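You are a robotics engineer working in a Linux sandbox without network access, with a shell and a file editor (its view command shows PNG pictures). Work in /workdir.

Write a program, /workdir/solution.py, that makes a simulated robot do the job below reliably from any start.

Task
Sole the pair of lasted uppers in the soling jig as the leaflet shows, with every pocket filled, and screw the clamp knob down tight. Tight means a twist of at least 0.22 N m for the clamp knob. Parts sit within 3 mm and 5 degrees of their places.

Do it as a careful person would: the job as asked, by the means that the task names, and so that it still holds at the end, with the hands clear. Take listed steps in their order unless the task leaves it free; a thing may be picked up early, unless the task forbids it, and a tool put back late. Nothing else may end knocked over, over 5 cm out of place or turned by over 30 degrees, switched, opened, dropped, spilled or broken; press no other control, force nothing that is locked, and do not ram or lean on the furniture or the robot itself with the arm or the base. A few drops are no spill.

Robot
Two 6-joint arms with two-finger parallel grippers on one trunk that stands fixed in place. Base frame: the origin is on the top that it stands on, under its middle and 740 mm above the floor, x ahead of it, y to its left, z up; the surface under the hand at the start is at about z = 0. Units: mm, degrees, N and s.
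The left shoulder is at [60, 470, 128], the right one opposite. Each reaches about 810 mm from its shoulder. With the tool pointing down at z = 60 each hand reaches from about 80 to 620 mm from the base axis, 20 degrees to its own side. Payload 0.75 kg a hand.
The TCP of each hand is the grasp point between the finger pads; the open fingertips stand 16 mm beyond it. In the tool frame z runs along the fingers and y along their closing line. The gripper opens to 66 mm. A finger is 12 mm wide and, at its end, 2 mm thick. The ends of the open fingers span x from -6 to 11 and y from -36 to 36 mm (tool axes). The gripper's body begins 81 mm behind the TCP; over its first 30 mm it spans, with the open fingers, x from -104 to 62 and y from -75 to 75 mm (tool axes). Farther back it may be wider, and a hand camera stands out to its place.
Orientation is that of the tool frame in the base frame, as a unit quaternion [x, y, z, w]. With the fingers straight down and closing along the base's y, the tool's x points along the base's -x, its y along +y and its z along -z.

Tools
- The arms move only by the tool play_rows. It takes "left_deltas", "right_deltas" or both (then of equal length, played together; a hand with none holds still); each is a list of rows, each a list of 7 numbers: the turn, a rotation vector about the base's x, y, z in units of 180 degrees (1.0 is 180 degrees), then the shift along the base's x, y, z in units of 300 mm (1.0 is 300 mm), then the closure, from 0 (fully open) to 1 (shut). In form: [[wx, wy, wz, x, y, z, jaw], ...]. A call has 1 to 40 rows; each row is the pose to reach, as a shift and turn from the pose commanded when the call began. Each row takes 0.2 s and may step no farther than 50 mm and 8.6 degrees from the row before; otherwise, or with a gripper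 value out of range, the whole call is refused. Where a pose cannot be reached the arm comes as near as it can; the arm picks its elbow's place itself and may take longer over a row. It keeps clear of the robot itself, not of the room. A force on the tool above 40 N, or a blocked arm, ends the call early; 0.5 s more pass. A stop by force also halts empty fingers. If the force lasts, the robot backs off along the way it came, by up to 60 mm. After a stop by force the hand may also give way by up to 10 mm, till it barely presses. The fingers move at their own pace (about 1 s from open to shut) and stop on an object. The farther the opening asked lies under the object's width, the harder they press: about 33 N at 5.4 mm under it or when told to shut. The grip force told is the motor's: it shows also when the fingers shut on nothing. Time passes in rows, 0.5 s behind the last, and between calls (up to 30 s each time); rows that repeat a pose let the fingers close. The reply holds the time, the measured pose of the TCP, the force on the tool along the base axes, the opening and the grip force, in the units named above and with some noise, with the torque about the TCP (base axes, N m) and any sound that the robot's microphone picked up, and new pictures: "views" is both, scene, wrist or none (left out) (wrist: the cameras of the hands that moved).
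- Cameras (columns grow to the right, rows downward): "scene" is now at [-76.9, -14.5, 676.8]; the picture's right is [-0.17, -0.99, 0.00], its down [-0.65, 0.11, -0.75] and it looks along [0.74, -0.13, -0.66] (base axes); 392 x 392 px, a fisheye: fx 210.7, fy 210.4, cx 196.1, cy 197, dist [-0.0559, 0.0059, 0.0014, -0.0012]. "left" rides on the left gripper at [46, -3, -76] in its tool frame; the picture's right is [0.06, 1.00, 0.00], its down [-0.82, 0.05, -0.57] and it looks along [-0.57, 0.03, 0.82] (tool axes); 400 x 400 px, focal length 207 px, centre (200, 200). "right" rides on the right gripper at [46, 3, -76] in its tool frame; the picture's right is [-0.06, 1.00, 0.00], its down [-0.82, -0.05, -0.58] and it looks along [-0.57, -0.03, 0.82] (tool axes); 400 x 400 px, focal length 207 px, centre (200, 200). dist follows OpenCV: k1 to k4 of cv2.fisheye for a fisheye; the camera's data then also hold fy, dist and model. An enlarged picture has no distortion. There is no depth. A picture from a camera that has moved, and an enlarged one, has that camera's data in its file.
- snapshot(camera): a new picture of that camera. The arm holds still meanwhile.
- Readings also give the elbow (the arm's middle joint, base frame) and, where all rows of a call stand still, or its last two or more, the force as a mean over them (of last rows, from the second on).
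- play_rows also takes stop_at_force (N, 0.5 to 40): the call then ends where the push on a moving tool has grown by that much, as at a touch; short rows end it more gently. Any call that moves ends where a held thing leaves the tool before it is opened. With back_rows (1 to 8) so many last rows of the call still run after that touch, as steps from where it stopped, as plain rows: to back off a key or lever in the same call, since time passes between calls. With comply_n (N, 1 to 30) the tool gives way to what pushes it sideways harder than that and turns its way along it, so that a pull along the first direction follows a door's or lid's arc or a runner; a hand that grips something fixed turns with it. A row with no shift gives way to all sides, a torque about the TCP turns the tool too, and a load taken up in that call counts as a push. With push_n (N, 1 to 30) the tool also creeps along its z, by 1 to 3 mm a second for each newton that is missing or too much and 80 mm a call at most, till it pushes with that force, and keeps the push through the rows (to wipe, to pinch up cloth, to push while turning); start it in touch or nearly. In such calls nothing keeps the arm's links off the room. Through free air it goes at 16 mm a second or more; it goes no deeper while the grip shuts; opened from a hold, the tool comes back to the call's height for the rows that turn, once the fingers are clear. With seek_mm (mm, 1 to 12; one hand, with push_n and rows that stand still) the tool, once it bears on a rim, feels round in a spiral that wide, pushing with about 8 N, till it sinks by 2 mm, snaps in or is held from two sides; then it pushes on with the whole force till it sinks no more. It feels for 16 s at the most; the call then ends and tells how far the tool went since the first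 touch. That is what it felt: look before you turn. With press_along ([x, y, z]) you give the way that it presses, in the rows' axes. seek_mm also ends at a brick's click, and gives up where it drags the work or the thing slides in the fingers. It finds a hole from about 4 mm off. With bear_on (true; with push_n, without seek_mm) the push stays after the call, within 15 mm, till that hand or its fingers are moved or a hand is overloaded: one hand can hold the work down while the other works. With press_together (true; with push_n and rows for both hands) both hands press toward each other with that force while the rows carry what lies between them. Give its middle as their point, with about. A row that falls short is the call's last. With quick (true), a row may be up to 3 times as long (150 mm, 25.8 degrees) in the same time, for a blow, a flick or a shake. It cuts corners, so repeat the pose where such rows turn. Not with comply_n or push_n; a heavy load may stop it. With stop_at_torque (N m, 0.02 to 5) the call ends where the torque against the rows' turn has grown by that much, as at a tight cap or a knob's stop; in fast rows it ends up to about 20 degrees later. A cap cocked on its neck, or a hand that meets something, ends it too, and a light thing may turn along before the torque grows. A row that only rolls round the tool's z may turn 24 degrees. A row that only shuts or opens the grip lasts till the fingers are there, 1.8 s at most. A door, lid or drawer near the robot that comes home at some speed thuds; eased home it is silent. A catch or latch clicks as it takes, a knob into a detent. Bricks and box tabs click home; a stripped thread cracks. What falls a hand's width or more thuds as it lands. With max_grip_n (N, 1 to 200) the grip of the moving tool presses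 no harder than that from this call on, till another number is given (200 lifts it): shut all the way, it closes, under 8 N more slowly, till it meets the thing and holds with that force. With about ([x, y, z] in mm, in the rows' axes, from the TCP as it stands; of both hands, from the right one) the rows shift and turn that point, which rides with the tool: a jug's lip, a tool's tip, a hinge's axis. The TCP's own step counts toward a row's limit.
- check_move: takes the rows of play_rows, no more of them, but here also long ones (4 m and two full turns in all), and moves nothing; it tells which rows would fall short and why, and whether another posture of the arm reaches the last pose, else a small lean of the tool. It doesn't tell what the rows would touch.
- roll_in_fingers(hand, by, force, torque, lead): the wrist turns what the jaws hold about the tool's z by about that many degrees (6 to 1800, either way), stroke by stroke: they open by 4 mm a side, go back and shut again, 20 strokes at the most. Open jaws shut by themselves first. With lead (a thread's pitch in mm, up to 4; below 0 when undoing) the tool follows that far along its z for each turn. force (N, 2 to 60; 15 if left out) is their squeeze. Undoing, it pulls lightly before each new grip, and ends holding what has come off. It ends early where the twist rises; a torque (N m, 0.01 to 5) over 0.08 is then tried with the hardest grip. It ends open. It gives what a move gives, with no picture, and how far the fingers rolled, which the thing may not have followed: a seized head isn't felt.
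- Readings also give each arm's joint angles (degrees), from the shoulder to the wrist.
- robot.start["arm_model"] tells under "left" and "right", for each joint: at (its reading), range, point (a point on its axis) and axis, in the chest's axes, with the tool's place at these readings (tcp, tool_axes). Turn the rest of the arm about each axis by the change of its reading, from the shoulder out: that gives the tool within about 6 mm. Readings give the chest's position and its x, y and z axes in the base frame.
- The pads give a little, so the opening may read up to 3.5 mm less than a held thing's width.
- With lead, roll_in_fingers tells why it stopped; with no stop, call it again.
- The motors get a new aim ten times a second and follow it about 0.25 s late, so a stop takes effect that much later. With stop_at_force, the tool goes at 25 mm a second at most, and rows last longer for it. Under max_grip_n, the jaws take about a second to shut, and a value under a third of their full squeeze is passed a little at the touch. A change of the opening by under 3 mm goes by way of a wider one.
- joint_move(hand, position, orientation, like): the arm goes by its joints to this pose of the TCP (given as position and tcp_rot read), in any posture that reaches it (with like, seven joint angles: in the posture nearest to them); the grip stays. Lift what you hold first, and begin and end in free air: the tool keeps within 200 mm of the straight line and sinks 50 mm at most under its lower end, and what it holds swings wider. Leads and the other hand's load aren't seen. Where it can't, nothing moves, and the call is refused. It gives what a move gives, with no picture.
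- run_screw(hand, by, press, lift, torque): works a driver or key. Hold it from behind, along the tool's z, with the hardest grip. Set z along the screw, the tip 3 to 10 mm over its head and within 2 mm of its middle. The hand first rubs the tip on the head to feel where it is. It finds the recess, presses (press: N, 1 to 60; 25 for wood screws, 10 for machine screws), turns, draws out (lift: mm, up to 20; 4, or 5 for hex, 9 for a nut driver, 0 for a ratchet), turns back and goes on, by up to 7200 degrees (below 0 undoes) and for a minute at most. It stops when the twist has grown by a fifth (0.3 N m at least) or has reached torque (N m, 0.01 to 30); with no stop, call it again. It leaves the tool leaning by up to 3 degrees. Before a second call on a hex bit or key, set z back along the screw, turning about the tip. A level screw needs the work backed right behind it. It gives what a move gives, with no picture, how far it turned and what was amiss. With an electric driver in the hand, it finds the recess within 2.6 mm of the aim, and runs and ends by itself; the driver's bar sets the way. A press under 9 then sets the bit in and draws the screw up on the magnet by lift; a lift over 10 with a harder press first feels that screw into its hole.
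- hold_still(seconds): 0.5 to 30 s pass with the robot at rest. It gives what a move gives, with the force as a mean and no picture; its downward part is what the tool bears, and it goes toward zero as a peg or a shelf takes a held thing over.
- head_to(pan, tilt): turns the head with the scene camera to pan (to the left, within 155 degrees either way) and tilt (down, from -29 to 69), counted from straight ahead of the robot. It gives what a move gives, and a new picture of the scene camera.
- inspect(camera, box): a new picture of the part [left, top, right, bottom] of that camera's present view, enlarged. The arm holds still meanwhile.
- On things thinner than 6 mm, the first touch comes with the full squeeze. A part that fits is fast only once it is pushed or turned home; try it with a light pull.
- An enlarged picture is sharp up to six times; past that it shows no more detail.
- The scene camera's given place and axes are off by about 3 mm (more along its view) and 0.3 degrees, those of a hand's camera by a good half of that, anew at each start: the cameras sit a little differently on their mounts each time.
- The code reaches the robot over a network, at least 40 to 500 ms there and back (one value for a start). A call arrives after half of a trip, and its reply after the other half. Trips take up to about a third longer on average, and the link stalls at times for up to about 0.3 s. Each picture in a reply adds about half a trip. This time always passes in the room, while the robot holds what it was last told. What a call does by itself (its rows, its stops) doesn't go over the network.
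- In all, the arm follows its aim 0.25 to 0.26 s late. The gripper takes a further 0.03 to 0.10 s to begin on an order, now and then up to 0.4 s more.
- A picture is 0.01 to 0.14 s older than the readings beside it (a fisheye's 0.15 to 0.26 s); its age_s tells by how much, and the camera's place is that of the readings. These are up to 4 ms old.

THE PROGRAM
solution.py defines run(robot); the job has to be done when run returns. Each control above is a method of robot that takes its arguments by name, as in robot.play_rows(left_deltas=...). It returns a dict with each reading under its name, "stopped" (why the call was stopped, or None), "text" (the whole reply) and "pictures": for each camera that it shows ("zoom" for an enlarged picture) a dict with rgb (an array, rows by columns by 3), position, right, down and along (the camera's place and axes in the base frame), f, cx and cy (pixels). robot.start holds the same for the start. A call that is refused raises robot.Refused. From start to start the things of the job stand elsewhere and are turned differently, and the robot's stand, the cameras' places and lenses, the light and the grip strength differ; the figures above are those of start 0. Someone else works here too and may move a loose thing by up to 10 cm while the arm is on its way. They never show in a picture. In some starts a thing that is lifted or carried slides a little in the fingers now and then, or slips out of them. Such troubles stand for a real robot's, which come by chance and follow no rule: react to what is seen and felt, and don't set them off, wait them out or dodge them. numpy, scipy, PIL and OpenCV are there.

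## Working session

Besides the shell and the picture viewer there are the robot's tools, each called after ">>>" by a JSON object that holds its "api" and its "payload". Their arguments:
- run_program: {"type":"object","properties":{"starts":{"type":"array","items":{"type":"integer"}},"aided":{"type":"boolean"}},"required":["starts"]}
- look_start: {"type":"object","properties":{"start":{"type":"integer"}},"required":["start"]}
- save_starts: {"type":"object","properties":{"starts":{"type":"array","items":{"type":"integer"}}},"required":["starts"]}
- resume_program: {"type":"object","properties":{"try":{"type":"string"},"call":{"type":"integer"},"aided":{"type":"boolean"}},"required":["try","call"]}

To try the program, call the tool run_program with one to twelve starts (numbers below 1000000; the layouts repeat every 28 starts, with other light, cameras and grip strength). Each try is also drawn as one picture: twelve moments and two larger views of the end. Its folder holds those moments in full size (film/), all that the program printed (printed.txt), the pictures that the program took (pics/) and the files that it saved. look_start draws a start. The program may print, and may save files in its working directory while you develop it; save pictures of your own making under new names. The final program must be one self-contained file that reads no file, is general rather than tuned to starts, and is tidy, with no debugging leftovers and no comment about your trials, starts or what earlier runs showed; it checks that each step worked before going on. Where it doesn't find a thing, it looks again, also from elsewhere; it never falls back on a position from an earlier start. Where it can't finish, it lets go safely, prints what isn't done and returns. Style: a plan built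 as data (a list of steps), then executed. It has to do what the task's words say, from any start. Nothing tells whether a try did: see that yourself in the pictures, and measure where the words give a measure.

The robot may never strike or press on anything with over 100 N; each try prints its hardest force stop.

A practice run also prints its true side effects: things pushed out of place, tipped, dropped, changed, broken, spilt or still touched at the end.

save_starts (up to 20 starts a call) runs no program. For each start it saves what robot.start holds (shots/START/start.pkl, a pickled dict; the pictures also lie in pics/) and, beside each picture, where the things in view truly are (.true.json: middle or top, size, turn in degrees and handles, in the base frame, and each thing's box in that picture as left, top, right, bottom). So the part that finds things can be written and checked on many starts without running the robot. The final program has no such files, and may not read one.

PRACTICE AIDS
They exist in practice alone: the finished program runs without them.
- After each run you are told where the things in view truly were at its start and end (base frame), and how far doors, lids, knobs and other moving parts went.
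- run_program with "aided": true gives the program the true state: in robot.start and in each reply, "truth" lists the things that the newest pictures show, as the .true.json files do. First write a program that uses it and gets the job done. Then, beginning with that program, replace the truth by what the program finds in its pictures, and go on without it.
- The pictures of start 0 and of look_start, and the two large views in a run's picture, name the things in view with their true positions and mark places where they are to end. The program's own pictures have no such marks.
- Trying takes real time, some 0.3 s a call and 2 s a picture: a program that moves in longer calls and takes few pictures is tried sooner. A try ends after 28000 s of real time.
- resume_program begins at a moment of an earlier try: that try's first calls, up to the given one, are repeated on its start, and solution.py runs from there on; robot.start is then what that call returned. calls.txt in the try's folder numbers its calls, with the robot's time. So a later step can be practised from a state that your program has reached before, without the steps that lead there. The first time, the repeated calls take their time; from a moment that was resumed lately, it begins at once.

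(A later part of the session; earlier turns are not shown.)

```bash
cd /workdir && cat src/g_job.py t_dev.py
```

```text
# ---------------------------------------------------------------- the job

Step = namedtuple('Step', 'action name side kind base seat entry', defaults=[None] * 5)
"""Put a part of a kind on the base at the seat (in the base's frame); it is guided over the last entry mm."""


def soling_plan():
    def pocket(side, centre):
        return shift(centre[0], centre[1] * SIDES[side], MIDSOLE_BED - POCKET_DEPTH)

    def place(side, name, *details):
        return Step('place', f'{side} {name}', side, *details)

    steps = [place(side, 'outsole', OUTSOLE[side], 'jig', shift(2.6, 62 * sign, PLATE_TOP), 6) for side, sign in SIDES.items()]
    steps += [place(side, 'midsole', MIDSOLE[side], f'{side} outsole', shift(z=OUTSOLE_FLOOR), 6) for side in SIDES]
    steps += [place(side, kind.name, kind, f'{side} midsole', pocket(side, centre), POCKET_DEPTH)
              for kind, centre in ((SHANK, SHANK_POCKET), (LIGHT, LIGHT_POCKET)) for side in SIDES]
    steps += [place(side, f'{where} pad', PAD, f'{side} midsole', pocket(side, centre), POCKET_DEPTH)
              for side in SIDES for where, centre in zip(('heel', 'outer', 'inner'), ROUND_POCKETS)]
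    steps += [place(side, 'upper', UPPER[side], f'{side} midsole', shift(z=MIDSOLE_BED), 6) for side in SIDES]
    steps += [place(side, 'cap', CAP, f'{side} upper', shift(NECK[0], NECK[1] * sign, CAP_SEAT), NECK_TOP - CAP_SEAT)
              for side, sign in SIDES.items()]
    steps += [Step('place', 'press bar', None, BAR, 'jig', flat(STUD_X, 0, BAR_SEAT, 90), STUD_TOP - BAR_SEAT),
              Step('place', 'clamp knob', None, KNOB, 'jig', shift(STUD_X, 0, THREAD_START), STUD_TOP - THREAD_START),
              Step('tighten', 'tightening', base='clamp knob')]
    return steps


PLAN = soling_plan()
STROKE, PITCH = 300.0, 1.25


class Job:
    """Carries out the steps of the plan."""

    def __init__(self, robot):
        self.robot, self.belief = robot, Belief()
        self.arms = [Arm(robot, side, self.belief) for side in SIDES]
        self.scene = Scene(robot, self.belief, [step.kind for step in PLAN if step.kind])
        self.placed = {'jig': self.scene.jig}

    # getting about

    def held(self, arm):
        return next((part for part in self.scene.parts if part.known and part.parent is arm), None)

    @staticmethod
    def rest(arm):
        return arm.solve(shift(230, 560 * SIDES[arm.side], 330) @ DOWN)

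    def park(self, arm):
        if norm(arm.joints - self.rest(arm)) > 10:
            self.drive(arm, self.rest(arm))

    def drive(self, arm, joints):
        part = self.held(arm)
        points = hand_points(max(arm.gap, FULL_GAP * (1 - arm.closure)))
        if part:
            points = np.vstack([points, carry(part.local(), part.kind.skin)])
        arm.follow(route(arm, self.scene.ground(part), points, joints))

    @staticmethod
    def rise(arm, height):
        """Go straight up; after a stop, this also makes the commanded pose known again."""
        T = arm.pose()
        stages = [raised(arm, T, T[2, 3] + height * share) for share in np.linspace(0.2, 1, 5)]
        arm.follow([joints for joints in stages if joints is not None] or [arm.joints], learn=arm.synced)
        if not arm.synced:
            arm.jump(arm.joints)

    def travel(self, arm, T):
        """Go to T, or as near as the arm reaches, with the other arm out of the way."""
        for other in self.arms:
            if other is not arm:
                self.park(other)
        joints = raised(arm, T, 0)
        if joints is None:
            raise Trouble('the pose is out of reach')
        self.drive(arm, joints)

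    # finding things

    def survey(self):
        scene = self.scene
        views = scene.tiles()
        if not scene.jig.known:
            scene.find_fixtures(views)
        scene.find_parts(views, scene.head_camera, ['head'], scene.loose())

    def prepare(self):
        for arm in self.arms:
            arm.jump(self.rest(arm))
        self.survey()
        for arm in self.arms:
            self.calibrate(arm)

    def calibrate(self, arm):
        """Learn the arm's errors from looks at the jig in various postures."""
        sign, jig, ground, count = SIDES[arm.side], self.scene.jig, self.scene.ground(), 0
        for yaw, lean, bearing, distance in ((0, 10, -40, 340), (80, 15, -100, 340), (-60, 22, -60, 320), (-140, 22, -50, 320),
                                             (30, 25, -30, 320), (-100, 12, -60, 330), (120, 22, -70, 320), (-30, 28, -90, 320)):
            R = turn('z', sign * bearing) @ turn('y', -lean) @ turn('z', sign * (yaw - bearing)) @ DOWN
            eye = carry(jig.pose(), [0, 10 * sign, 10]) - distance * carry(R, [-0.2, 0, 0.98])
            T = shift(*(eye - carry(R, arm.mount()[:3, 3]))) @ R
            if count == 5 or arm.slack(arm.solve(T)) < 0 or ground.room(carry(shift(z=-20) @ T, hand_points(FULL_GAP))) < 15:
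                continue
            self.travel(arm, T)
            view = arm.view()
            if not count:
                self.fit_mount(arm, view)
            rolls = [{(arm.groups[0], 5): roll} for roll in ((0,) if count else (-5, 0, 5))]
            fit = self.scene.look(arm, view, [jig], 24 if count else 40, rolls, (10, 5, 3, 2), near=0)
            if fit.score[jig] > 0.5:
                self.belief.accept(fit)
                count += 1
        if count < 2:
            raise Trouble(f'the {arm.side} hand does not see the jig')

    def fit_mount(self, arm, view):
        def layout_from(values):
            return [(view, FINGERS[s], inv(arm.mount(values)) @ shift(y=s * arm.gap / 2), True) for s in (-1, 1)]

        depths = [{(arm.groups[2], 2): z} for z in (-6, -3, 0, 3, 6)]
        self.belief.accept(self.belief.fit(arm.groups[2:], layout_from, guesses=depths))

    def observe(self, arm, focus, search=0, least=0.4):
        """Look at these things with the hand's camera and take in what is seen."""
        view, fits = arm.view(), []
        for reach in sorted({search, 10, 30}):
            fits.append(self.scene.look(arm, view, focus, reach))
            if fits[-1].score[focus[0]] > 0.72:
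                break
        fit = max(fits, key=lambda fit: fit.score[focus[0]] - fit.surprise / 100)
        if fit.score[focus[0]] < least:
            raise Trouble(f'the {focus[0].kind.name} is not where it should be')
        self.belief.accept(fit)
        return fit

    def step_back(self, arm):
        """Move the hand so that its camera sees aslant what lies below the fingers."""
        T, ground = arm.pose(), self.scene.ground()
        back = unit(T[:3, 0] * [1, 1, 0])
        for way, lift in ((60, 0), (60, 25), (35, 0)):
            goal = shift(*(way * back)) @ shift(z=lift) @ T
            if arm.slack(arm.solve(goal)) >= 0 and ground.room(carry(goal, hand_points(FULL_GAP))) >= 8:
                return self.travel(arm, goal)

    # picking and placing

    def candidates(self, step):
        """The loose parts that suit a step; each side keeps to those that lie farthest out on it."""
        parts = [part for part in self.scene.loose(step.kind) if part.known]
        if not parts:
            raise Trouble(f'no {step.kind.name} is in sight')
        count = sum(other.kind is step.kind and other.side == step.side and other.name not in self.placed for other in PLAN)
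        return sorted(parts, key=lambda part: -SIDES.get(step.side, 0) * part.pose()[1, 3])[:count]

    def choose(self, step):
        """The part for a step, how to move it, and a spot on the table if it has to be set down on the way."""
        target, ground, options = self.placed[step.base].pose() @ step.seat, self.scene.ground(), []
        places = {arm: stations(arm, ground, step.kind, shift(z=self.standoff(step)) @ target, step.entry + 6) for arm in self.arms}
        for part in self.candidates(step):
            ground = self.scene.ground(part)
            picks = {arm: stations(arm, ground, step.kind, part.pose(), 30) for arm in self.arms}
            choice = min((best_choice(arm, step.kind, picks[arm], places[arm]) for arm in self.arms), key=lambda c: c.cost)
            options.append((choice.cost, min(map(min, picks.values())), part, choice, ground, picks))
        cost, _, part, choice, ground, picks = min(options, key=lambda option: option[:2])
        if cost > 16:
            detour, first_leg, spot = relay(self.arms, ground, part, picks, places)
            if detour < cost + 4:
                return part, first_leg, spot
        if cost == np.inf:
            raise Trouble(f'the {step.kind.name} cannot be reached')
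        return part, choice, None

    @staticmethod
    def standoff(step):
        """How far above its seat a part is let go: the fingertips cannot follow it into a pocket."""
        return step.entry - step.kind.grips[0].tips + 0.6 if step.entry == step.kind.height else 0.0

    def pick(self, part, choice):
        arm, grasp = choice.arm, choice.grasp

        def goal(height=0.0):
            return shift(z=height) @ part.pose() @ turn('z', choice.pick_turn) @ grasp.tool

        room = self.scene.ground(part).room(carry(goal(), hand_points(grasp.width + 5)))
        arm.closure = max(0.0, 1 - (grasp.width + 5 + np.clip(room - 1, 0, 7)) / FULL_GAP)
        above = part.kind.height - part.kind.grips[0].tips + 7
        self.travel(arm, goal(above + 60))
        part.loosen(lying(3, 3))
        self.observe(arm, [part], search=20)
        arm.go(goal(above))
        part.loosen(lying(1, 1))
        self.observe(arm, [part])
        arm.settle(goal(above), 1.5, 4, 2)
        arm.go(goal(), 4)
        arm.settle(goal(), 2.5, 1.2, 2)
        found = inv(arm.pose()) @ part.pose() @ turn('z', choice.pick_turn)
        arm.set_gap(0)
        if not grasp.width - 4.5 < arm.gap < grasp.width + 2.5:
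            raise Trouble(f'the fingers did not close on the {part.kind.name}')
        pivot = grasp.tool @ shift(*FINGERTIP.mean(0))
        miss = untwist(inv(pivot) @ grasp.tool @ found @ pivot) * [1, 0, 1, 0.5, 1, 0]
        part.put(inv(grasp.tool) @ pivot @ twist(miss) @ inv(pivot), [1.2, 0.7, 1.2, 1.5, 2, 2], arm, pivot)
        part.width = grasp.width
        arm.go(shift(z=25) @ arm.pose(), 8)

    def lay_down(self, part, spot):
        """Set a held part on the table, and let go."""
        arm = part.parent
        goal = spot @ inv(part.local())
        self.travel(arm, shift(z=30) @ goal)
        arm.go(shift(z=-4) @ goal, 4, learn=False)
        arm.set_gap(part.width + 9)
        part.put(spot, lying(2, 2))
        self.rise(arm, 45)

    def insert(self, part, choice, step):
        """Set a held part on its seat, and let go."""
        arm, base, entry, standoff = choice.arm, self.placed[step.base], step.entry, self.standoff(step)
        seat = step.seat @ turn('z', choice.place_turn)

        def goal(height):
            return shift(z=height) @ base.pose() @ seat @ inv(part.local())

        def observe():
            part.loosen(free(0.5, 0.7))
            self.observe(arm, [part, base])

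        self.travel(arm, goal(entry + 30))
        if base is not self.scene.jig:
            base.loosen(lying(0.3, 0.3))
        observe()
        lead = np.zeros(3)
        for attempt, offset in enumerate(((0, 0), (0, 0), (1, 0), (-1, 0))):
            arm.go(goal(entry + 5), 8)
            observe()
            heights = entry + 2, max(entry - 6, standoff - 1), standoff - 2.5
            aside = shift(*lead) @ shift(*carry(base.pose() - pose(base.pose()[:3, 3], np.zeros((3, 3))), [*offset, 0]))
            arm.wiggle_in(*(aside @ goal(height) for height in heights), 2.0 + 0.3 * attempt, 0 if standoff else 4)
            observe()
            miss = inv(base.pose() @ seat) @ part.pose()
            proud = carry(miss, at_height(part.kind.blocks[0][0], 0))[:, 2].max() - standoff
            print('   miss', untwist(miss).round(1), 'proud', round(proud, 1), arm.force)
            if proud < max(3.0, entry - 12) or attempt == 3:
                break
            lead[:2] += 0.6 * (base.pose() @ seat - part.pose())[:2, 3]
        else:
            raise Trouble(f'the {part.kind.name} does not go into its place')
        arm.set_gap(part.width + 5)
        part.put(seat, [0.6, 0.6, 2.5, 2, 2, 1.5], base)
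        self.rise(arm, 30)
        arm.closure = 0.0
        self.step_back(arm)
        self.observe(arm, [part], least=0.0)
        print('   rests', self.belief[part.name].round(1))
        part.put(part.before @ twist(self.belief[part.name] * [1, 1, 0, 0, 0, 1]), [0.4, 0.4, 0.2, 0.1, 0.1, 0.3], base)

    def place(self, step):
        part, choice, spot = self.choose(step)
        if spot is not None:
            self.pick(part, choice)
            self.lay_down(part, spot @ turn('z', choice.place_turn))
            part, choice, _ = self.choose(step)
        self.pick(part, choice)
        self.insert(part, choice, step)
        part.done, self.placed[step.name] = True, part

    # tightening

    def wrench(self, knob):
        """The arm and the tool's pose, in the knob's frame, from which the last joint has a long stroke about its axis."""
        for lean in range(9):
            for arm in sorted(self.arms, key=lambda arm: norm(arm.shoulder - knob.pose()[:3, 3])):
                way = carry(inv(knob.pose()), arm.shoulder)
                tool = shift(z=11) @ turn('z', np.degrees(np.arctan2(way[1], way[0]))) @ turn('y', lean) @ DOWN @ shift(z=-11)
                if min(arm.slack(arm.solve(shift(z=z) @ knob.pose() @ tool @ turn('z', 90))) for z in (0, 10)) >= 2:
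                    roll = arm.solve(knob.pose() @ tool)[5] * arm.sense[5]
                    return arm, tool @ turn('z', -STROKE / 2 - roll)
        raise Trouble('the knob is out of reach')

    def tighten(self, step):
        knob = self.placed[step.base]
        arm, tool = self.wrench(knob)
        print('  wrench', arm.side, np.degrees(np.arccos(-tool[2, 2])))
        width, arm.closure = knob.width, 1 - (knob.width + 12) / FULL_GAP
        self.travel(arm, shift(z=22) @ knob.pose() @ tool)
        total = 0
        for stroke in range(14):
            knob.loosen([0, 0, 0.5, 0, 0, 0])
            self.observe(arm, [knob], least=0.3)
            arm.go(knob.pose() @ tool, 4)
            arm.settle(knob.pose() @ tool, 1.2, 1.5, 3)
            arm.set_gap(0)
            if not width - 4.5 < arm.gap < width + 2.5:
                raise Trouble('the fingers did not close on the knob')
            first, tight = arm.joints[5], False
            try:
                arm.roll(STROKE, 6, stop_at_torque=0.12)
            except Trouble:
                print('   stop at', total + abs(arm.joints[5] - first), arm.twist)
                for _ in range(60):
                    if arm.twist > 0.42 or arm.joints[5] * arm.sense[5] > 168:
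                        break
                    arm.roll(3, 1.5)
                    print(f'   tw {abs(arm.joints[5] - first):.1f} lag {abs(arm.aim[5] - arm.joints[5]):.1f} {arm.twist:.2f} gap {arm.gap}')
                tight = arm.twist > 0.42
            turned = abs(arm.joints[5] - first)
            total += turned
            print('   stroke', round(total), round(arm.twist, 2), (arm.pose()[:3, 3] - knob.pose()[:3, 3]).round(1), knob.pose()[2, 3].round(1))
            arm.set_gap(width + 12)
            knob.before = shift(z=-PITCH * turned / 360) @ knob.before
            if tight:
                self.rise(arm, 30)
                self.step_back(arm)
                knob.loosen([0, 0, 2, 0, 0, 0])
                self.observe(arm, [knob], least=0.3)
                print('   tight', knob.pose()[2, 3].round(1))
                self.placed[step.name] = knob
                return
            if not arm.synced:
                self.rise(arm, 30)
            arm.follow(between(arm, arm.joints, arm.solve(shift(z=4) @ knob.pose() @ tool)))
        raise Trouble('the knob does not get tight')

    # when something goes wrong

    def empty_hand(self, arm):
        """Get a hand empty and up in free air, from whatever state."""
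        part = self.held(arm)
        if part and arm.gap < part.width - 5:
            part.known, part = False, None
        if not part and arm.closure > 0.95:
            arm.set_gap(arm.gap + 8)
        if arm.pose()[2, 3] < 200 or not arm.synced:
            self.rise(arm, 45)
        if part:
            ground, points = self.scene.ground(part), hand_points(part.width + 9)
            spots = [spot @ turn('z', t) for spot in free_spots(ground, part.kind, (220, 0.5 * arm.shoulder[1])) for t in part.kind.turns]
            self.lay_down(part, min(spots, key=lambda spot: station_cost(arm, ground, points, spot @ inv(part.local()), 30)))

    def clear_hands(self):
        for arm in self.arms:
            self.empty_hand(arm)
        for arm in self.arms:
            self.park(arm)

    def carry_out(self, step):
        """Do a step; after a mishap, take stock and begin it again."""
        for attempt in range(6):
            try:
                if attempt:
                    self.clear_hands()
                    self.survey()
                getattr(self, step.action)(step)
                return True
            except (Trouble, self.robot.Refused) as trouble:
                print(f'{step.name}: {trouble}')
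        return False


def run(robot):
    job = Job(robot)
    job.prepare()
    for number, step in enumerate(PLAN):
        if not job.carry_out(step):
            print('Not done:', ', '.join(step.name for step in PLAN[number:]))
            break
    job.clear_hands()
import pickle, time, traceback, copy, builtins
_OUT = []
def print(*a, **k):
    _OUT.append(' '.join(map(str, a)))
np.set_printoptions(precision=2, suppress=True, linewidth=200)
LOG, STATE, _look, _run, _tiles = [], dict(step='prep', n=0), Scene.look, run, Scene.tiles
def _draw(fit, view, text):
    im = cv2.resize(np.clip(view.rgb[..., ::-1], 0, 255).astype(np.uint8), None, fx=1.5, fy=1.5, interpolation=cv2.INTER_CUBIC)
    for e, (f, w) in zip(fit.edges, fit.picks):
        for u, k in zip(e.pixels, w):
            cv2.circle(im, tuple(np.round(((u + .5) * 1.5 - .5) * 16).astype(int)), 14, (0, 255, 0) if k > .4 else (0, 0, 255), -1, cv2.LINE_AA, 4)
    cv2.putText(im, text, (3, 14), 0, .5, (0, 255, 255))
    return im
def look(self, arm, view, focus, *a, **k):
    fit = _look(self, arm, view, focus, *a, **k); STATE['n'] += 1; n = STATE['n']
    txt = ' '.join(f'{t.name[-11:]}:{fit.score[t]:.2f}/{fit.count[t]:.0f}' for t in focus)
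    d = untwist(inv(arm.pose()) @ arm.pose(fit.values))
    if VERBOSE: print(f'  L{n} {txt} sur {fit.surprise:.1f} arm {d[:3].round(1)} own {(fit.values[focus[0].name] - self.belief[focus[0].name]).round(1)}')
    cv2.imwrite(f'L{n:03d}.jpg', _draw(fit, view, f'{n} {STATE["step"]} {txt}'))
    LOG.append(dict(n=n, step=STATE['step'], view={**view.__dict__, 'rgb': view.rgb.astype(np.uint8)}, cam=arm.camera(fit.values), tool=arm.pose(fit.values), gap=arm.gap, side=arm.side, joints=arm.joints,
                    focus=[t.name for t in focus], things={t.name: (t.kind.name, t.pose(fit.values)) for t in self.things()}))
    return fit
def tiles(self):
    v = _tiles(self); LOG.append(dict(n=-1, tiles=[{**t.__dict__, 'rgb': t.rgb.astype(np.uint8)} for t in v])); return v
Scene.look, Scene.tiles = look, tiles
def _wrap(cls, name, after):
    old = getattr(cls, name)
    def new(self, *a, **k):
        r = old(self, *a, **k); after(self, r, *a, **k); return r
    setattr(cls, name, new)
_wrap(Arm, 'set_gap', lambda s, r, g: print(f'  gap {g:.1f} -> {s.gap} {s.grip}N z {s.pose()[2,3]:.1f} F {s.force}'))
_wrap(Job, 'choose', lambda s, r, step, *a: print(f'  choice {r[0].name} {r[0].pose()[:2,3].round()} {r[1].arm.side} cost {r[1].cost:.1f} w {r[1].grasp.width:.0f} lean {np.degrees(np.arccos(min(1,-r[1].grasp.tool[2,2]))):.0f}', 'RELAY' if r[2] is not None else ''))
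class Counting:
    def __init__(s, r): s.r, s.start, s.Refused, s.calls, s.clock = r, r.start, r.Refused, 0, 0
    def __getattr__(s, name):
        def f(**k):
            rep = getattr(s.r, name)(**k); s.calls += 1; s.clock = rep.get('clock', s.clock)
            for key in rep:
                if 'sound' in key or 'hear' in key: print('  SOUND', rep[key])
            if rep.get('stopped'): print('  STOP', name, rep['stopped'])
            return rep
        return f
STOP, TOURS, RESUME, MOVES, VERBOSE = None, (), None, False, True
def _go(s, r, goal, step=25.0, **k):
    if MOVES and step <= 8: print('    go', step, (s.pose()[:3, 3] - goal[:3, 3]).round(1), untwist(s.pose() @ inv(goal))[3:].round(1))
_wrap(Arm, 'go', _go)
def dump(job):
    nm = lambda p: None if p is None else getattr(p, 'name', None) or p.side
    return dict(belief=job.belief.__dict__, calls=job.robot.calls, placed={k: v.name for k, v in job.placed.items()},
                arms=[{k: v for k, v in a.__dict__.items() if k not in ('robot', 'belief', 'reply')} for a in job.arms],
                things={t.name: {**{k: v for k, v in t.__dict__.items() if k not in ('belief', 'kind')}, 'parent': nm(t.parent)} for t in [job.scene.jig, job.scene.leaflet] + job.scene.parts})
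def restore(robot, d):
    init = Arm.__init__
    def fake(self, robot, side, belief): self.__dict__.update(d['arms'][side == 'right']); self.robot, self.belief = robot, belief
    Arm.__init__ = fake; job = Job(robot); Arm.__init__ = init
    job.belief.__dict__.update(d['belief']); T = {t.name: t for t in [job.scene.jig, job.scene.leaflet] + job.scene.parts}; T.update({a.side: a for a in job.arms})
    for n, v in d['things'].items(): T[n].__dict__.update(v); T[n].parent = T.get(v['parent'])
    job.placed = {k: T[v] for k, v in d['placed'].items()}
    return job
def tour(job, step):
    part = job.placed[step.name]; STATE['step'] = 'tour ' + step.name; ground = job.scene.ground()
    for side in ('left', 'right'):
        arm = job.arms[side == 'right']; sign = SIDES[side]; arm.closure = 0.0; n = 0
        c = carry(job.scene.jig.pose(), [-10, 50 * sign, part.pose()[2, 3] + part.kind.height / 2])
        for yaw, lean, bearing, dist in ((0, 5, 0, 200), (90, 10, -90, 200), (-90, 25, -90, 210), (170, 10, -30, 200), (-140, 30, -40, 220), (40, 35, -50, 210), (-40, 20, -40, 190), (130, 25, -60, 220)):
            R = turn('z', sign * bearing) @ turn('y', -lean) @ turn('z', sign * (yaw - bearing)) @ DOWN
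            for extra in (0, 30, 60):
                T = shift(*(c - (dist + extra) * carry(R, [-0.12, 0, 0.99]) - carry(R, arm.mount()[:3, 3]))) @ R
                if arm.slack(arm.solve(T)) < 0 or ground.room(carry(shift(z=-10) @ T, hand_points(FULL_GAP))) < 11: continue
                try: job.travel(arm, T); job.observe(arm, [job.scene.jig], least=0.0)
                except Trouble as e: print(e)
                break
def _step(name):
    old = getattr(Job, name)
    def new(self, step):
        STATE['step'] = step.name; print(f'== {step.name} call {self.robot.calls} t {self.robot.clock:.0f}')
        pickle.dump(dump(self), open(f'state_{self.robot.calls}.pkl', 'wb'))
        if step.name == STOP: raise SystemExit
        r = old(self, step)
        if step.name in TOURS: tour(self, step)
        return r
    setattr(Job, name, new)
for _n in {s.action for s in PLAN}: _step(_n)
def run(robot):
    robot = Counting(robot); t0 = time.time()
    try:
        if RESUME:
            d = pickle.loads(__import__('base64').b64decode(RESUME)); robot.calls = d['calls']; job = restore(robot, d)
            if 'EXPERIMENT' in globals(): EXPERIMENT(job)
            else:
                for step in PLAN:
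                    if step.name not in job.placed and not job.carry_out(step): break
                job.clear_hands()
        else: _run(robot)
    except SystemExit: pass
    except Exception: print('CRASH', traceback.format_exc())
    print('END calls', robot.calls, 't', robot.clock, 'real', round(time.time() - t0))
    pickle.dump(LOG, open('log.pkl', 'wb')); open('out.txt', 'w').write('\n'.join(_OUT) + '\n')
    builtins.print('\n'.join(l[-300:] for l in _OUT if not l.startswith((' ', '==')))[-700:])
```

```bash
cd /workdir && cat dev.py m_rest.py m_far.py m_plan.py m_blk.py S.py L.py m_c.py; ls runs | tail -30
```

```text
import pickle,glob,json,sys,time
for f in sorted(glob.glob('/workdir/src/*.py')):
    exec(compile(open(f).read(),f,'exec'))
np.set_printoptions(precision=2,suppress=True,linewidth=200)
def draw(view,items,scale=2):
    im=cv2.resize(np.clip(view.rgb[...,::-1],0,255).astype(np.uint8),None,fx=scale,fy=scale,interpolation=cv2.INTER_CUBIC)
    for px,col in items:
        for u in px: cv2.circle(im,tuple(np.round(((u+.5)*scale-.5)*16).astype(int)),14,col,-1,cv2.LINE_AA,4)
    return im
def sheet(ims,cols,path='/tmp/m.png'):
    S=max(max(i.shape[:2]) for i in ims); o=[]
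    for i in ims:
        c=np.zeros((S,S,3),np.uint8); c[:i.shape[0],:i.shape[1]]=i; o.append(c)
    while len(o)%cols: o.append(np.zeros((S,S,3),np.uint8))
    cv2.imwrite(path,np.vstack([np.hstack(o[i:i+cols]) for i in range(0,len(o),cols)]))
def reading(l,h): return pose(l[h+'_position'],Rotation.from_quat(l[h+'_tcp_rot']).as_matrix())
def drawfit(fit,view,scale=2):
    it=[]
    for e,(f,w) in zip(fit.edges,fit.picks):
        if e.view is view and len(e): it+=[(e.pixels[w>0.4],(0,255,0)),(e.pixels[w<=0.4],(0,0,255))]
    return draw(view,it,scale)
def bundle(build,th,th0,ths,obs,reaches=(4,3,2,2),verbose=True,spacing=3.0):
    """build(th)->dict name->Shape. obs: dicts with x, info, layout(x,shapes)."""
    th=np.array(th,float); n=len(th); Pth=np.diag(1/np.square(ths))
    for reach in reaches:
        S=build(th); names={id(s):k for k,s in S.items()}
        dS=[build(th+0.01*e) for e in np.eye(n)]
        D={k:np.stack([(d[k].points-S[k].points)/0.01 for d in dS],2) for k in S}
        data=[]
        for o in obs:
            lo=lambda x:o['layout'](x,S); lay=lo(o['x']); E=edges_in(lay,spacing); tr=[l for l in lay if l[3]]
            Jx=np.einsum('nk,nkj->nj',np.vstack([e.normals for e in E]),linearise(lo,o['x'],E)); Jt=[]
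            for e,(v,s,T,_) in zip(E,tr):
                if not len(e): continue
                e.scan(reach+1)
                G=np.stack([(e.offsets(T,e.points+0.01*a)-e.offsets(T))/0.01 for a in np.eye(3)],1)
                if id(s) in names:
                    d=D[names[id(s)]]; dP=d[e.first]*(1-e.share[...,None])+d[e.second]*e.share[...,None]; Jt.append(np.einsum('nk,nkj->nj',G,dP))
                else: Jt.append(np.zeros((len(e),n)))
            E=[e for e in E if len(e)]
            if not E: continue
            data.append(dict(o=o,E=E,Jx=Jx,Jt=np.vstack(Jt),dx=np.zeros(len(o['x'])),cuts=np.cumsum([len(e) for e in E])[:-1],tw=np.concatenate([e.weights for e in E])))
        dt=np.zeros(n)
        for spread in np.geomspace(reach*0.6,max(0.7,reach*0.2),5):
            H=Pth.copy(); g=-Pth@(th-th0); 
            for d in data:
                off=d['Jx']@d['dx']+d['Jt']@dt
                pk=[e.choose(a,spread) for e,a in zip(d['E'],np.split(off,d['cuts']))]
                f,w=(np.concatenate(c) for c in zip(*pk)); d['res']=f-off; d['w']=w; w=w*d['tw']; o=d['o']
                o['edges'],o['picks']=d['E'],pk
                A=(d['Jx'].T*w)@d['Jx']+o['info']; B=(d['Jx'].T*w)@d['Jt']; a=(d['Jx'].T*w)@f-o['info']@o['x']
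                d['Ai']=np.linalg.inv(A); d['B']=B; d['a']=a
                H+=(d['Jt'].T*w)@d['Jt']-B.T@d['Ai']@B; g+=(d['Jt'].T*w)@f-B.T@d['Ai']@a
            dt=np.linalg.solve(H,g)
            for d in data: d['dx']=d['Ai']@(d['a']-d['B']@dt)
        th=th+dt
        for d in data: d['o']['x']=d['o']['x']+d['dx']; d['o']['score']=d['w'].mean()
        r=np.concatenate([d['res'] for d in data]); w=np.concatenate([d['w'] for d in data])
        if verbose: print('reach',reach,'rms',np.sqrt((w*r*r).sum()/w.sum()).round(3),'score',w.mean().round(3),'step',np.abs(dt).max().round(2),flush=True)
    return th,np.sqrt(np.diag(np.linalg.inv(H)))
class O:
    def __init__(s,o): s.edges,s.picks=o['edges'],o['picks']
def partviews(name=None):
    out=[]
    for d in pickle.load(open('/workdir/partviews.pkl','rb')):
        if name and name not in d['t']['name']: continue
        v=View.__new__(View); v.__dict__=dict(d['view']); v.rgb=v.rgb.astype(np.float32); d['v']=v
        d['P']=flat(*d['t']['centre'][:2],0,d['t']['yaw']); out.append(d)
    return out
def rectify(v,C,z,L=180,W=80,k=6):
    X,Y=np.meshgrid((np.arange(L*k)+.5)/k-L/2,W/2-(np.arange(W*k)+.5)/k)
    px=v.pixels(carry(C,np.c_[X.ravel(),Y.ravel(),np.full(X.size,z)])).reshape(*X.shape,2).astype(np.float32)
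    im=np.clip(cv2.remap(v.rgb,px,None,cv2.INTER_CUBIC)[...,::-1],0,255).astype(np.uint8).copy()
    for x in range(-(L//20)*10,L//2+1,10):
        for y in range(-(W//20)*10,W//2+1,10): cv2.circle(im,(int((x+L/2)*k),int((W/2-y)*k)),3 if x==0 or y==0 else 1,(0,255,255),-1)
    return im
def mkview(d):
    v=View.__new__(View); v.__dict__=dict(d); v.rgb=v.rgb.astype(np.float32); return v
def looks(run):
    L=pickle.load(open(glob.glob(f'/workdir/runs/{run}*/log.pkl')[0],'rb')); out={}
    for l in L:
        if l['n']>0: l['v']=mkview(l['view']); out[l['n']]=l
    return out
KIND={k.name:k for k in [JIG,LEAFLET]+[s.kind for s in PLAN if s.kind]}
def crop(l,name,T=None,half=40,out=450,dots=True):
    k=KIND[l['things'][name][0]]; T=l['things'][name][1] if T is None else T; v=l['v']; C=inv(l['cam'])@T
    c=v.pixels(carry(C,[k.middle+[0,0,k.height*.7]]))[0]; h=half*v.f/C[2,3]; s=out/(2*h)
    M=np.array([[s,0,out/2-s*c[0]],[0,s,out/2-s*c[1]]]); im=cv2.warpAffine(np.clip(v.rgb[...,::-1],0,255).astype(np.uint8),M,(out,out),flags=cv2.INTER_CUBIC)
    if dots:
        for sh in k.shapes:
            for u in Edges(v,sh,C,[],max(1.5,9/s)).pixels: cv2.circle(im,tuple(np.round((M[:,:2]@u+M[:,2])*16).astype(int)),14,(0,255,255),-1,cv2.LINE_AA,4)
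    cv2.putText(im,f"{l['n']} {l['step']}",(3,14),0,.5,(0,255,0)); return im
exec(open('m_ref.py').read())
import re
def rests(run):
    out=[];last=None;step=None
    for l in open(glob.glob(f'runs/{run}/out.txt')[0]):
        m=re.match(r'  L(\d+)',l)
        if m: last=int(m.group(1))
        if l.startswith('=='): step=l[3:l.index(' call')]
        if l.startswith('   rests'): out.append((step,last,l[9:].strip()))
    return out
if __name__=='__main__':
    ims=[]
    for run in sys.argv[1:]:
        L=looks(run)
        for step,n,t in rests(run):
            if re.search('pad|shank|light',step):
                l=L[n]; im=crop(l,l['focus'][0],half=25,out=360); cv2.putText(im,t,(3,34),0,.5,(0,255,0)); ims.append(im)
    sheet(ims,5)
exec(open('dev.py').read())
def mkview(d):
    v=View.__new__(View); v.__dict__.update(d); v.rgb=v.rgb.astype(np.float32); return v
def tiles_of(s):
    for f in sorted(glob.glob(f'runs/*_start{s}/log.pkl'))[::-1]:
        if int(f[5:8])<12: continue
        d=pickle.load(open(f,'rb'))
        if isinstance(d,dict):
            if f[5:8]=='012': return [View(p) for p in d['pics']]
        else:
            t=[l for l in d if l['n']==-1]
            if t: return [mkview(t) for t in t[0]['tiles']]
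def setup(s):
    class R: start=pickle.load(open(f'shots/{s}/start.pkl','rb'))
    job=Job(R); V=tiles_of(s)
    if V is None: return None,None
    job.scene.tiles=lambda:V; job.survey(); return job,V
if __name__=='__main__':
  for s in map(int,sys.argv[1:]):
    job,V=setup(s)
    if not job: continue
    sc=job.scene
    st={t.name:t.pose() for t in sc.things()}; pickle.dump(st,open(f'/workdir/lay/{s}.pkl','wb'))
    print(s,'missing',[p.name for p in sc.parts if not p.known],'jig',sc.jig.pose()[:2,3].round(),round(yaw_of(sc.jig.pose())),'leaf',sc.leaflet.pose()[:2,3].round(),[(p.name[-12:],*p.pose()[:2,3].astype(int).tolist(),round(yaw_of(p.pose()))) for p in sc.parts if p.known and min(norm(p.pose()[:2,3]-a.shoulder[:2]) for a in job.arms)>540],flush=True)
exec(open('m_sur.py').read().split("if __name__")[0])
import os
for s in map(int,sys.argv[1:]):
    class R: start=pickle.load(open(f'shots/{s}/start.pkl','rb'))
    job=Job(R); V=[View(p) for p in pickle.load(open(f'runs/012_start{s}/log.pkl','rb'))['pics']]
    job.scene.tiles=lambda:V; job.survey(); print('start',s,[p.name for p in job.scene.parts if not p.known])
    for step in PLAN:
        t0=time.time()
        try:
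          while 1:
            part,c,spot=job.choose(step); T=part.pose()@turn('z',c.pick_turn)@c.grasp.tool; g=job.scene.ground(part); P=hand_points(c.grasp.width+5)
            W=(spot if spot is not None else shift(z=job.standoff(step))@job.placed[step.base].pose()@step.seat)@turn('z',c.place_turn)@c.grasp.tool
            print(f'  {step.name:17s} {c.arm.side:5s} cost {c.cost:4.1f} lean {np.degrees(np.arccos(-T[2,2])):2.0f} w {c.grasp.width:.0f} room {g.room(carry(T,P))},{g.room(carry(W,P))} slack {c.arm.slack(c.arm.solve(T)):.0f},{c.arm.slack(c.arm.solve(W)):.0f}',T[:2,3].round(),'' if spot is None else f'RELAY {spot[:2,3]}',f'{time.time()-t0:.1f}s')
            if spot is None: break
            part.put(spot,lying(1,1))
        except Trouble as e: print('  ',step.name,'TROUBLE',e); part=[p for p in job.scene.loose(step.kind)][0]
        part.put(step.seat,lying(1,1),job.placed[step.base]); part.done=True; job.placed[step.name]=part
exec(open('m_ref.py').read())
import re
SP={'shank':(rectangle(33.8,13.9),10,.45,BLUE),'light':(rectangle(17.8,25.7),10,.7,GREEN),'pad':(circle(8.93),10,1.,ORANGE),'cap':(oval(48.6,28.3,2.67),18,1.,RED)}
def var(k,v):
    o,h,b,rgb=SP[k]; body=bevelled(o,h,b); s=Shape(.3).piece(body,look_of(*rgb))
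    if v==0: s.line(at_height(grown(o,-b/4),h-b/2),tint_of(*rgb),weight=.5)
    if v==1: s.piece(body,tint_of(*rgb),weight=.5)
    if v==3: s=Shape(.3).piece(body,tint_of(*rgb))
    return s
R={}
for s in (2,3,4,6,7,8,9,12):
    L=looks(f'021_start{s}'); prev=None
    for n,l in L.items():
        k=next((k for k in SP if k in l['focus'][0]),None)
        if k and prev and prev['step']==l['step'] and len(prev['focus'])==1:
            name=l['focus'][0]; held=len(l['focus'])==2
            T=l['things'][name][1]; T0=level(T,T[2,3]) if not held else None
            if held:   # attitude as picked, place as fitted
                Rm=(inv(prev['tool'])@prev['things'][name][1]); Lc=inv(l['tool'])@T
                c=carry(Lc,[0,0,5]); Rm[:3,3]=0; Lc=pose(c)@Rm@shift(z=-5)
            else: Lc=inv(l['tool'])@T
            M=inv(l['cam'])@l['tool']; piv=pose(carry(Lc,[0,0,5]))
            for v in range(4):
                sh=var(k,v)
                lay=lambda x:[(l['v'],sh,M@piv@twist(x)@inv(piv)@Lc,True)]+[(l['v'],FINGERS[q],M@shift(y=q*l['gap']/2),False) for q in(-1,1)]
                f=Fit(lay,np.zeros(6),prior([1.3,.8,1.3,1.5,2,2]),(4,2)); R.setdefault((k,held,v),[]).append([*f.x,f.merit])
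        prev=l
for key in sorted(R): X=np.array(R[key]); print(key,len(X),X.mean(0),X.std(0))
import sys,glob,re
# S.py run: one line per step
for f in sorted(glob.glob(f'/workdir/runs/{sys.argv[1]}*/out.txt')):
    print(f.split('/')[-2]); cur=''
    for l in open(f):
        l=l.rstrip()
        if l.startswith('=='):
            if cur and (len(sys.argv)<3 or re.search(sys.argv[2],cur)): print(cur)
            cur=re.sub(r' call (\d+) t .*',r' c\1',l[3:]).replace('left','L').replace('right','R')
        elif 'choice' in l: cur+=' '+re.sub(r'.*\] (.)\w+ cost (\S+) w (\d+) lean (\d+)',r'\1 \2 w\3 l\4',l)
        elif l.startswith('   miss'): cur+=' |'+re.sub(r'\s+',' ',l[8:l.index('proud')+10])
        elif l.startswith('   rests'): cur+=' R'+re.sub(r'\s+',' ',l[9:])
        elif l.startswith('  L'): m=re.match(r'  L(\d+)',l); last=m.group(1)
        elif not l.startswith(('  gap','   tw','   stroke','  STOP','   stop')): cur+=f' !!L{last} '+l[-60:]
    print(cur)
import sys,glob,subprocess
# L.py run n n n ... [cols]: sheet of look pictures
import cv2,numpy as np
d=glob.glob(f'/workdir/runs/{sys.argv[1]}*')[0]; ns=[]
for a in sys.argv[2:]:
    ns+=list(range(int(a.split('-')[0]),int(a.split('-')[-1])+1))
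ims=[cv2.imread(f'{d}/L{n:03d}.jpg') for n in ns]; ims=[i for i in ims if i is not None]; cols=3 if len(ims)<=6 else 4
S=600 if cols==3 else 450; ims=[cv2.resize(i,(S,S),interpolation=cv2.INTER_AREA) for i in ims]
cols=min(cols,len(ims))
while len(ims)%cols: ims.append(np.zeros_like(ims[0]))
cv2.imwrite('/tmp/m.png',np.vstack([np.hstack(ims[i:i+cols]) for i in range(0,len(ims),cols)]))
exec(open('m_ref.py').read())
# m_c.py half run n n n run n n : crops round the first thing in focus
half=float(sys.argv[1]); ims=[]
for a in sys.argv[2:]:
    if '_' in a: L=looks(a); continue
    for n in range(int(a.split('-')[0]),int(a.split('-')[-1])+1):
        l=L[n]; ims.append(crop(l,l['focus'][0],half=half,out=450))
sheet(ims,4)
017_start0
017_start11
017_start17
017_start5
018_start0
018_start11
018_start17
018_start5
019_start0
020_start0
020_start5
021_start1
021_start10
021_start12
021_start2
021_start3
021_start4
021_start6
021_start7
021_start8
021_start9
022_start2
023_start10
023_start12
023_start15
023_start16
023_start18
023_start2
023_start8
023_start9
```

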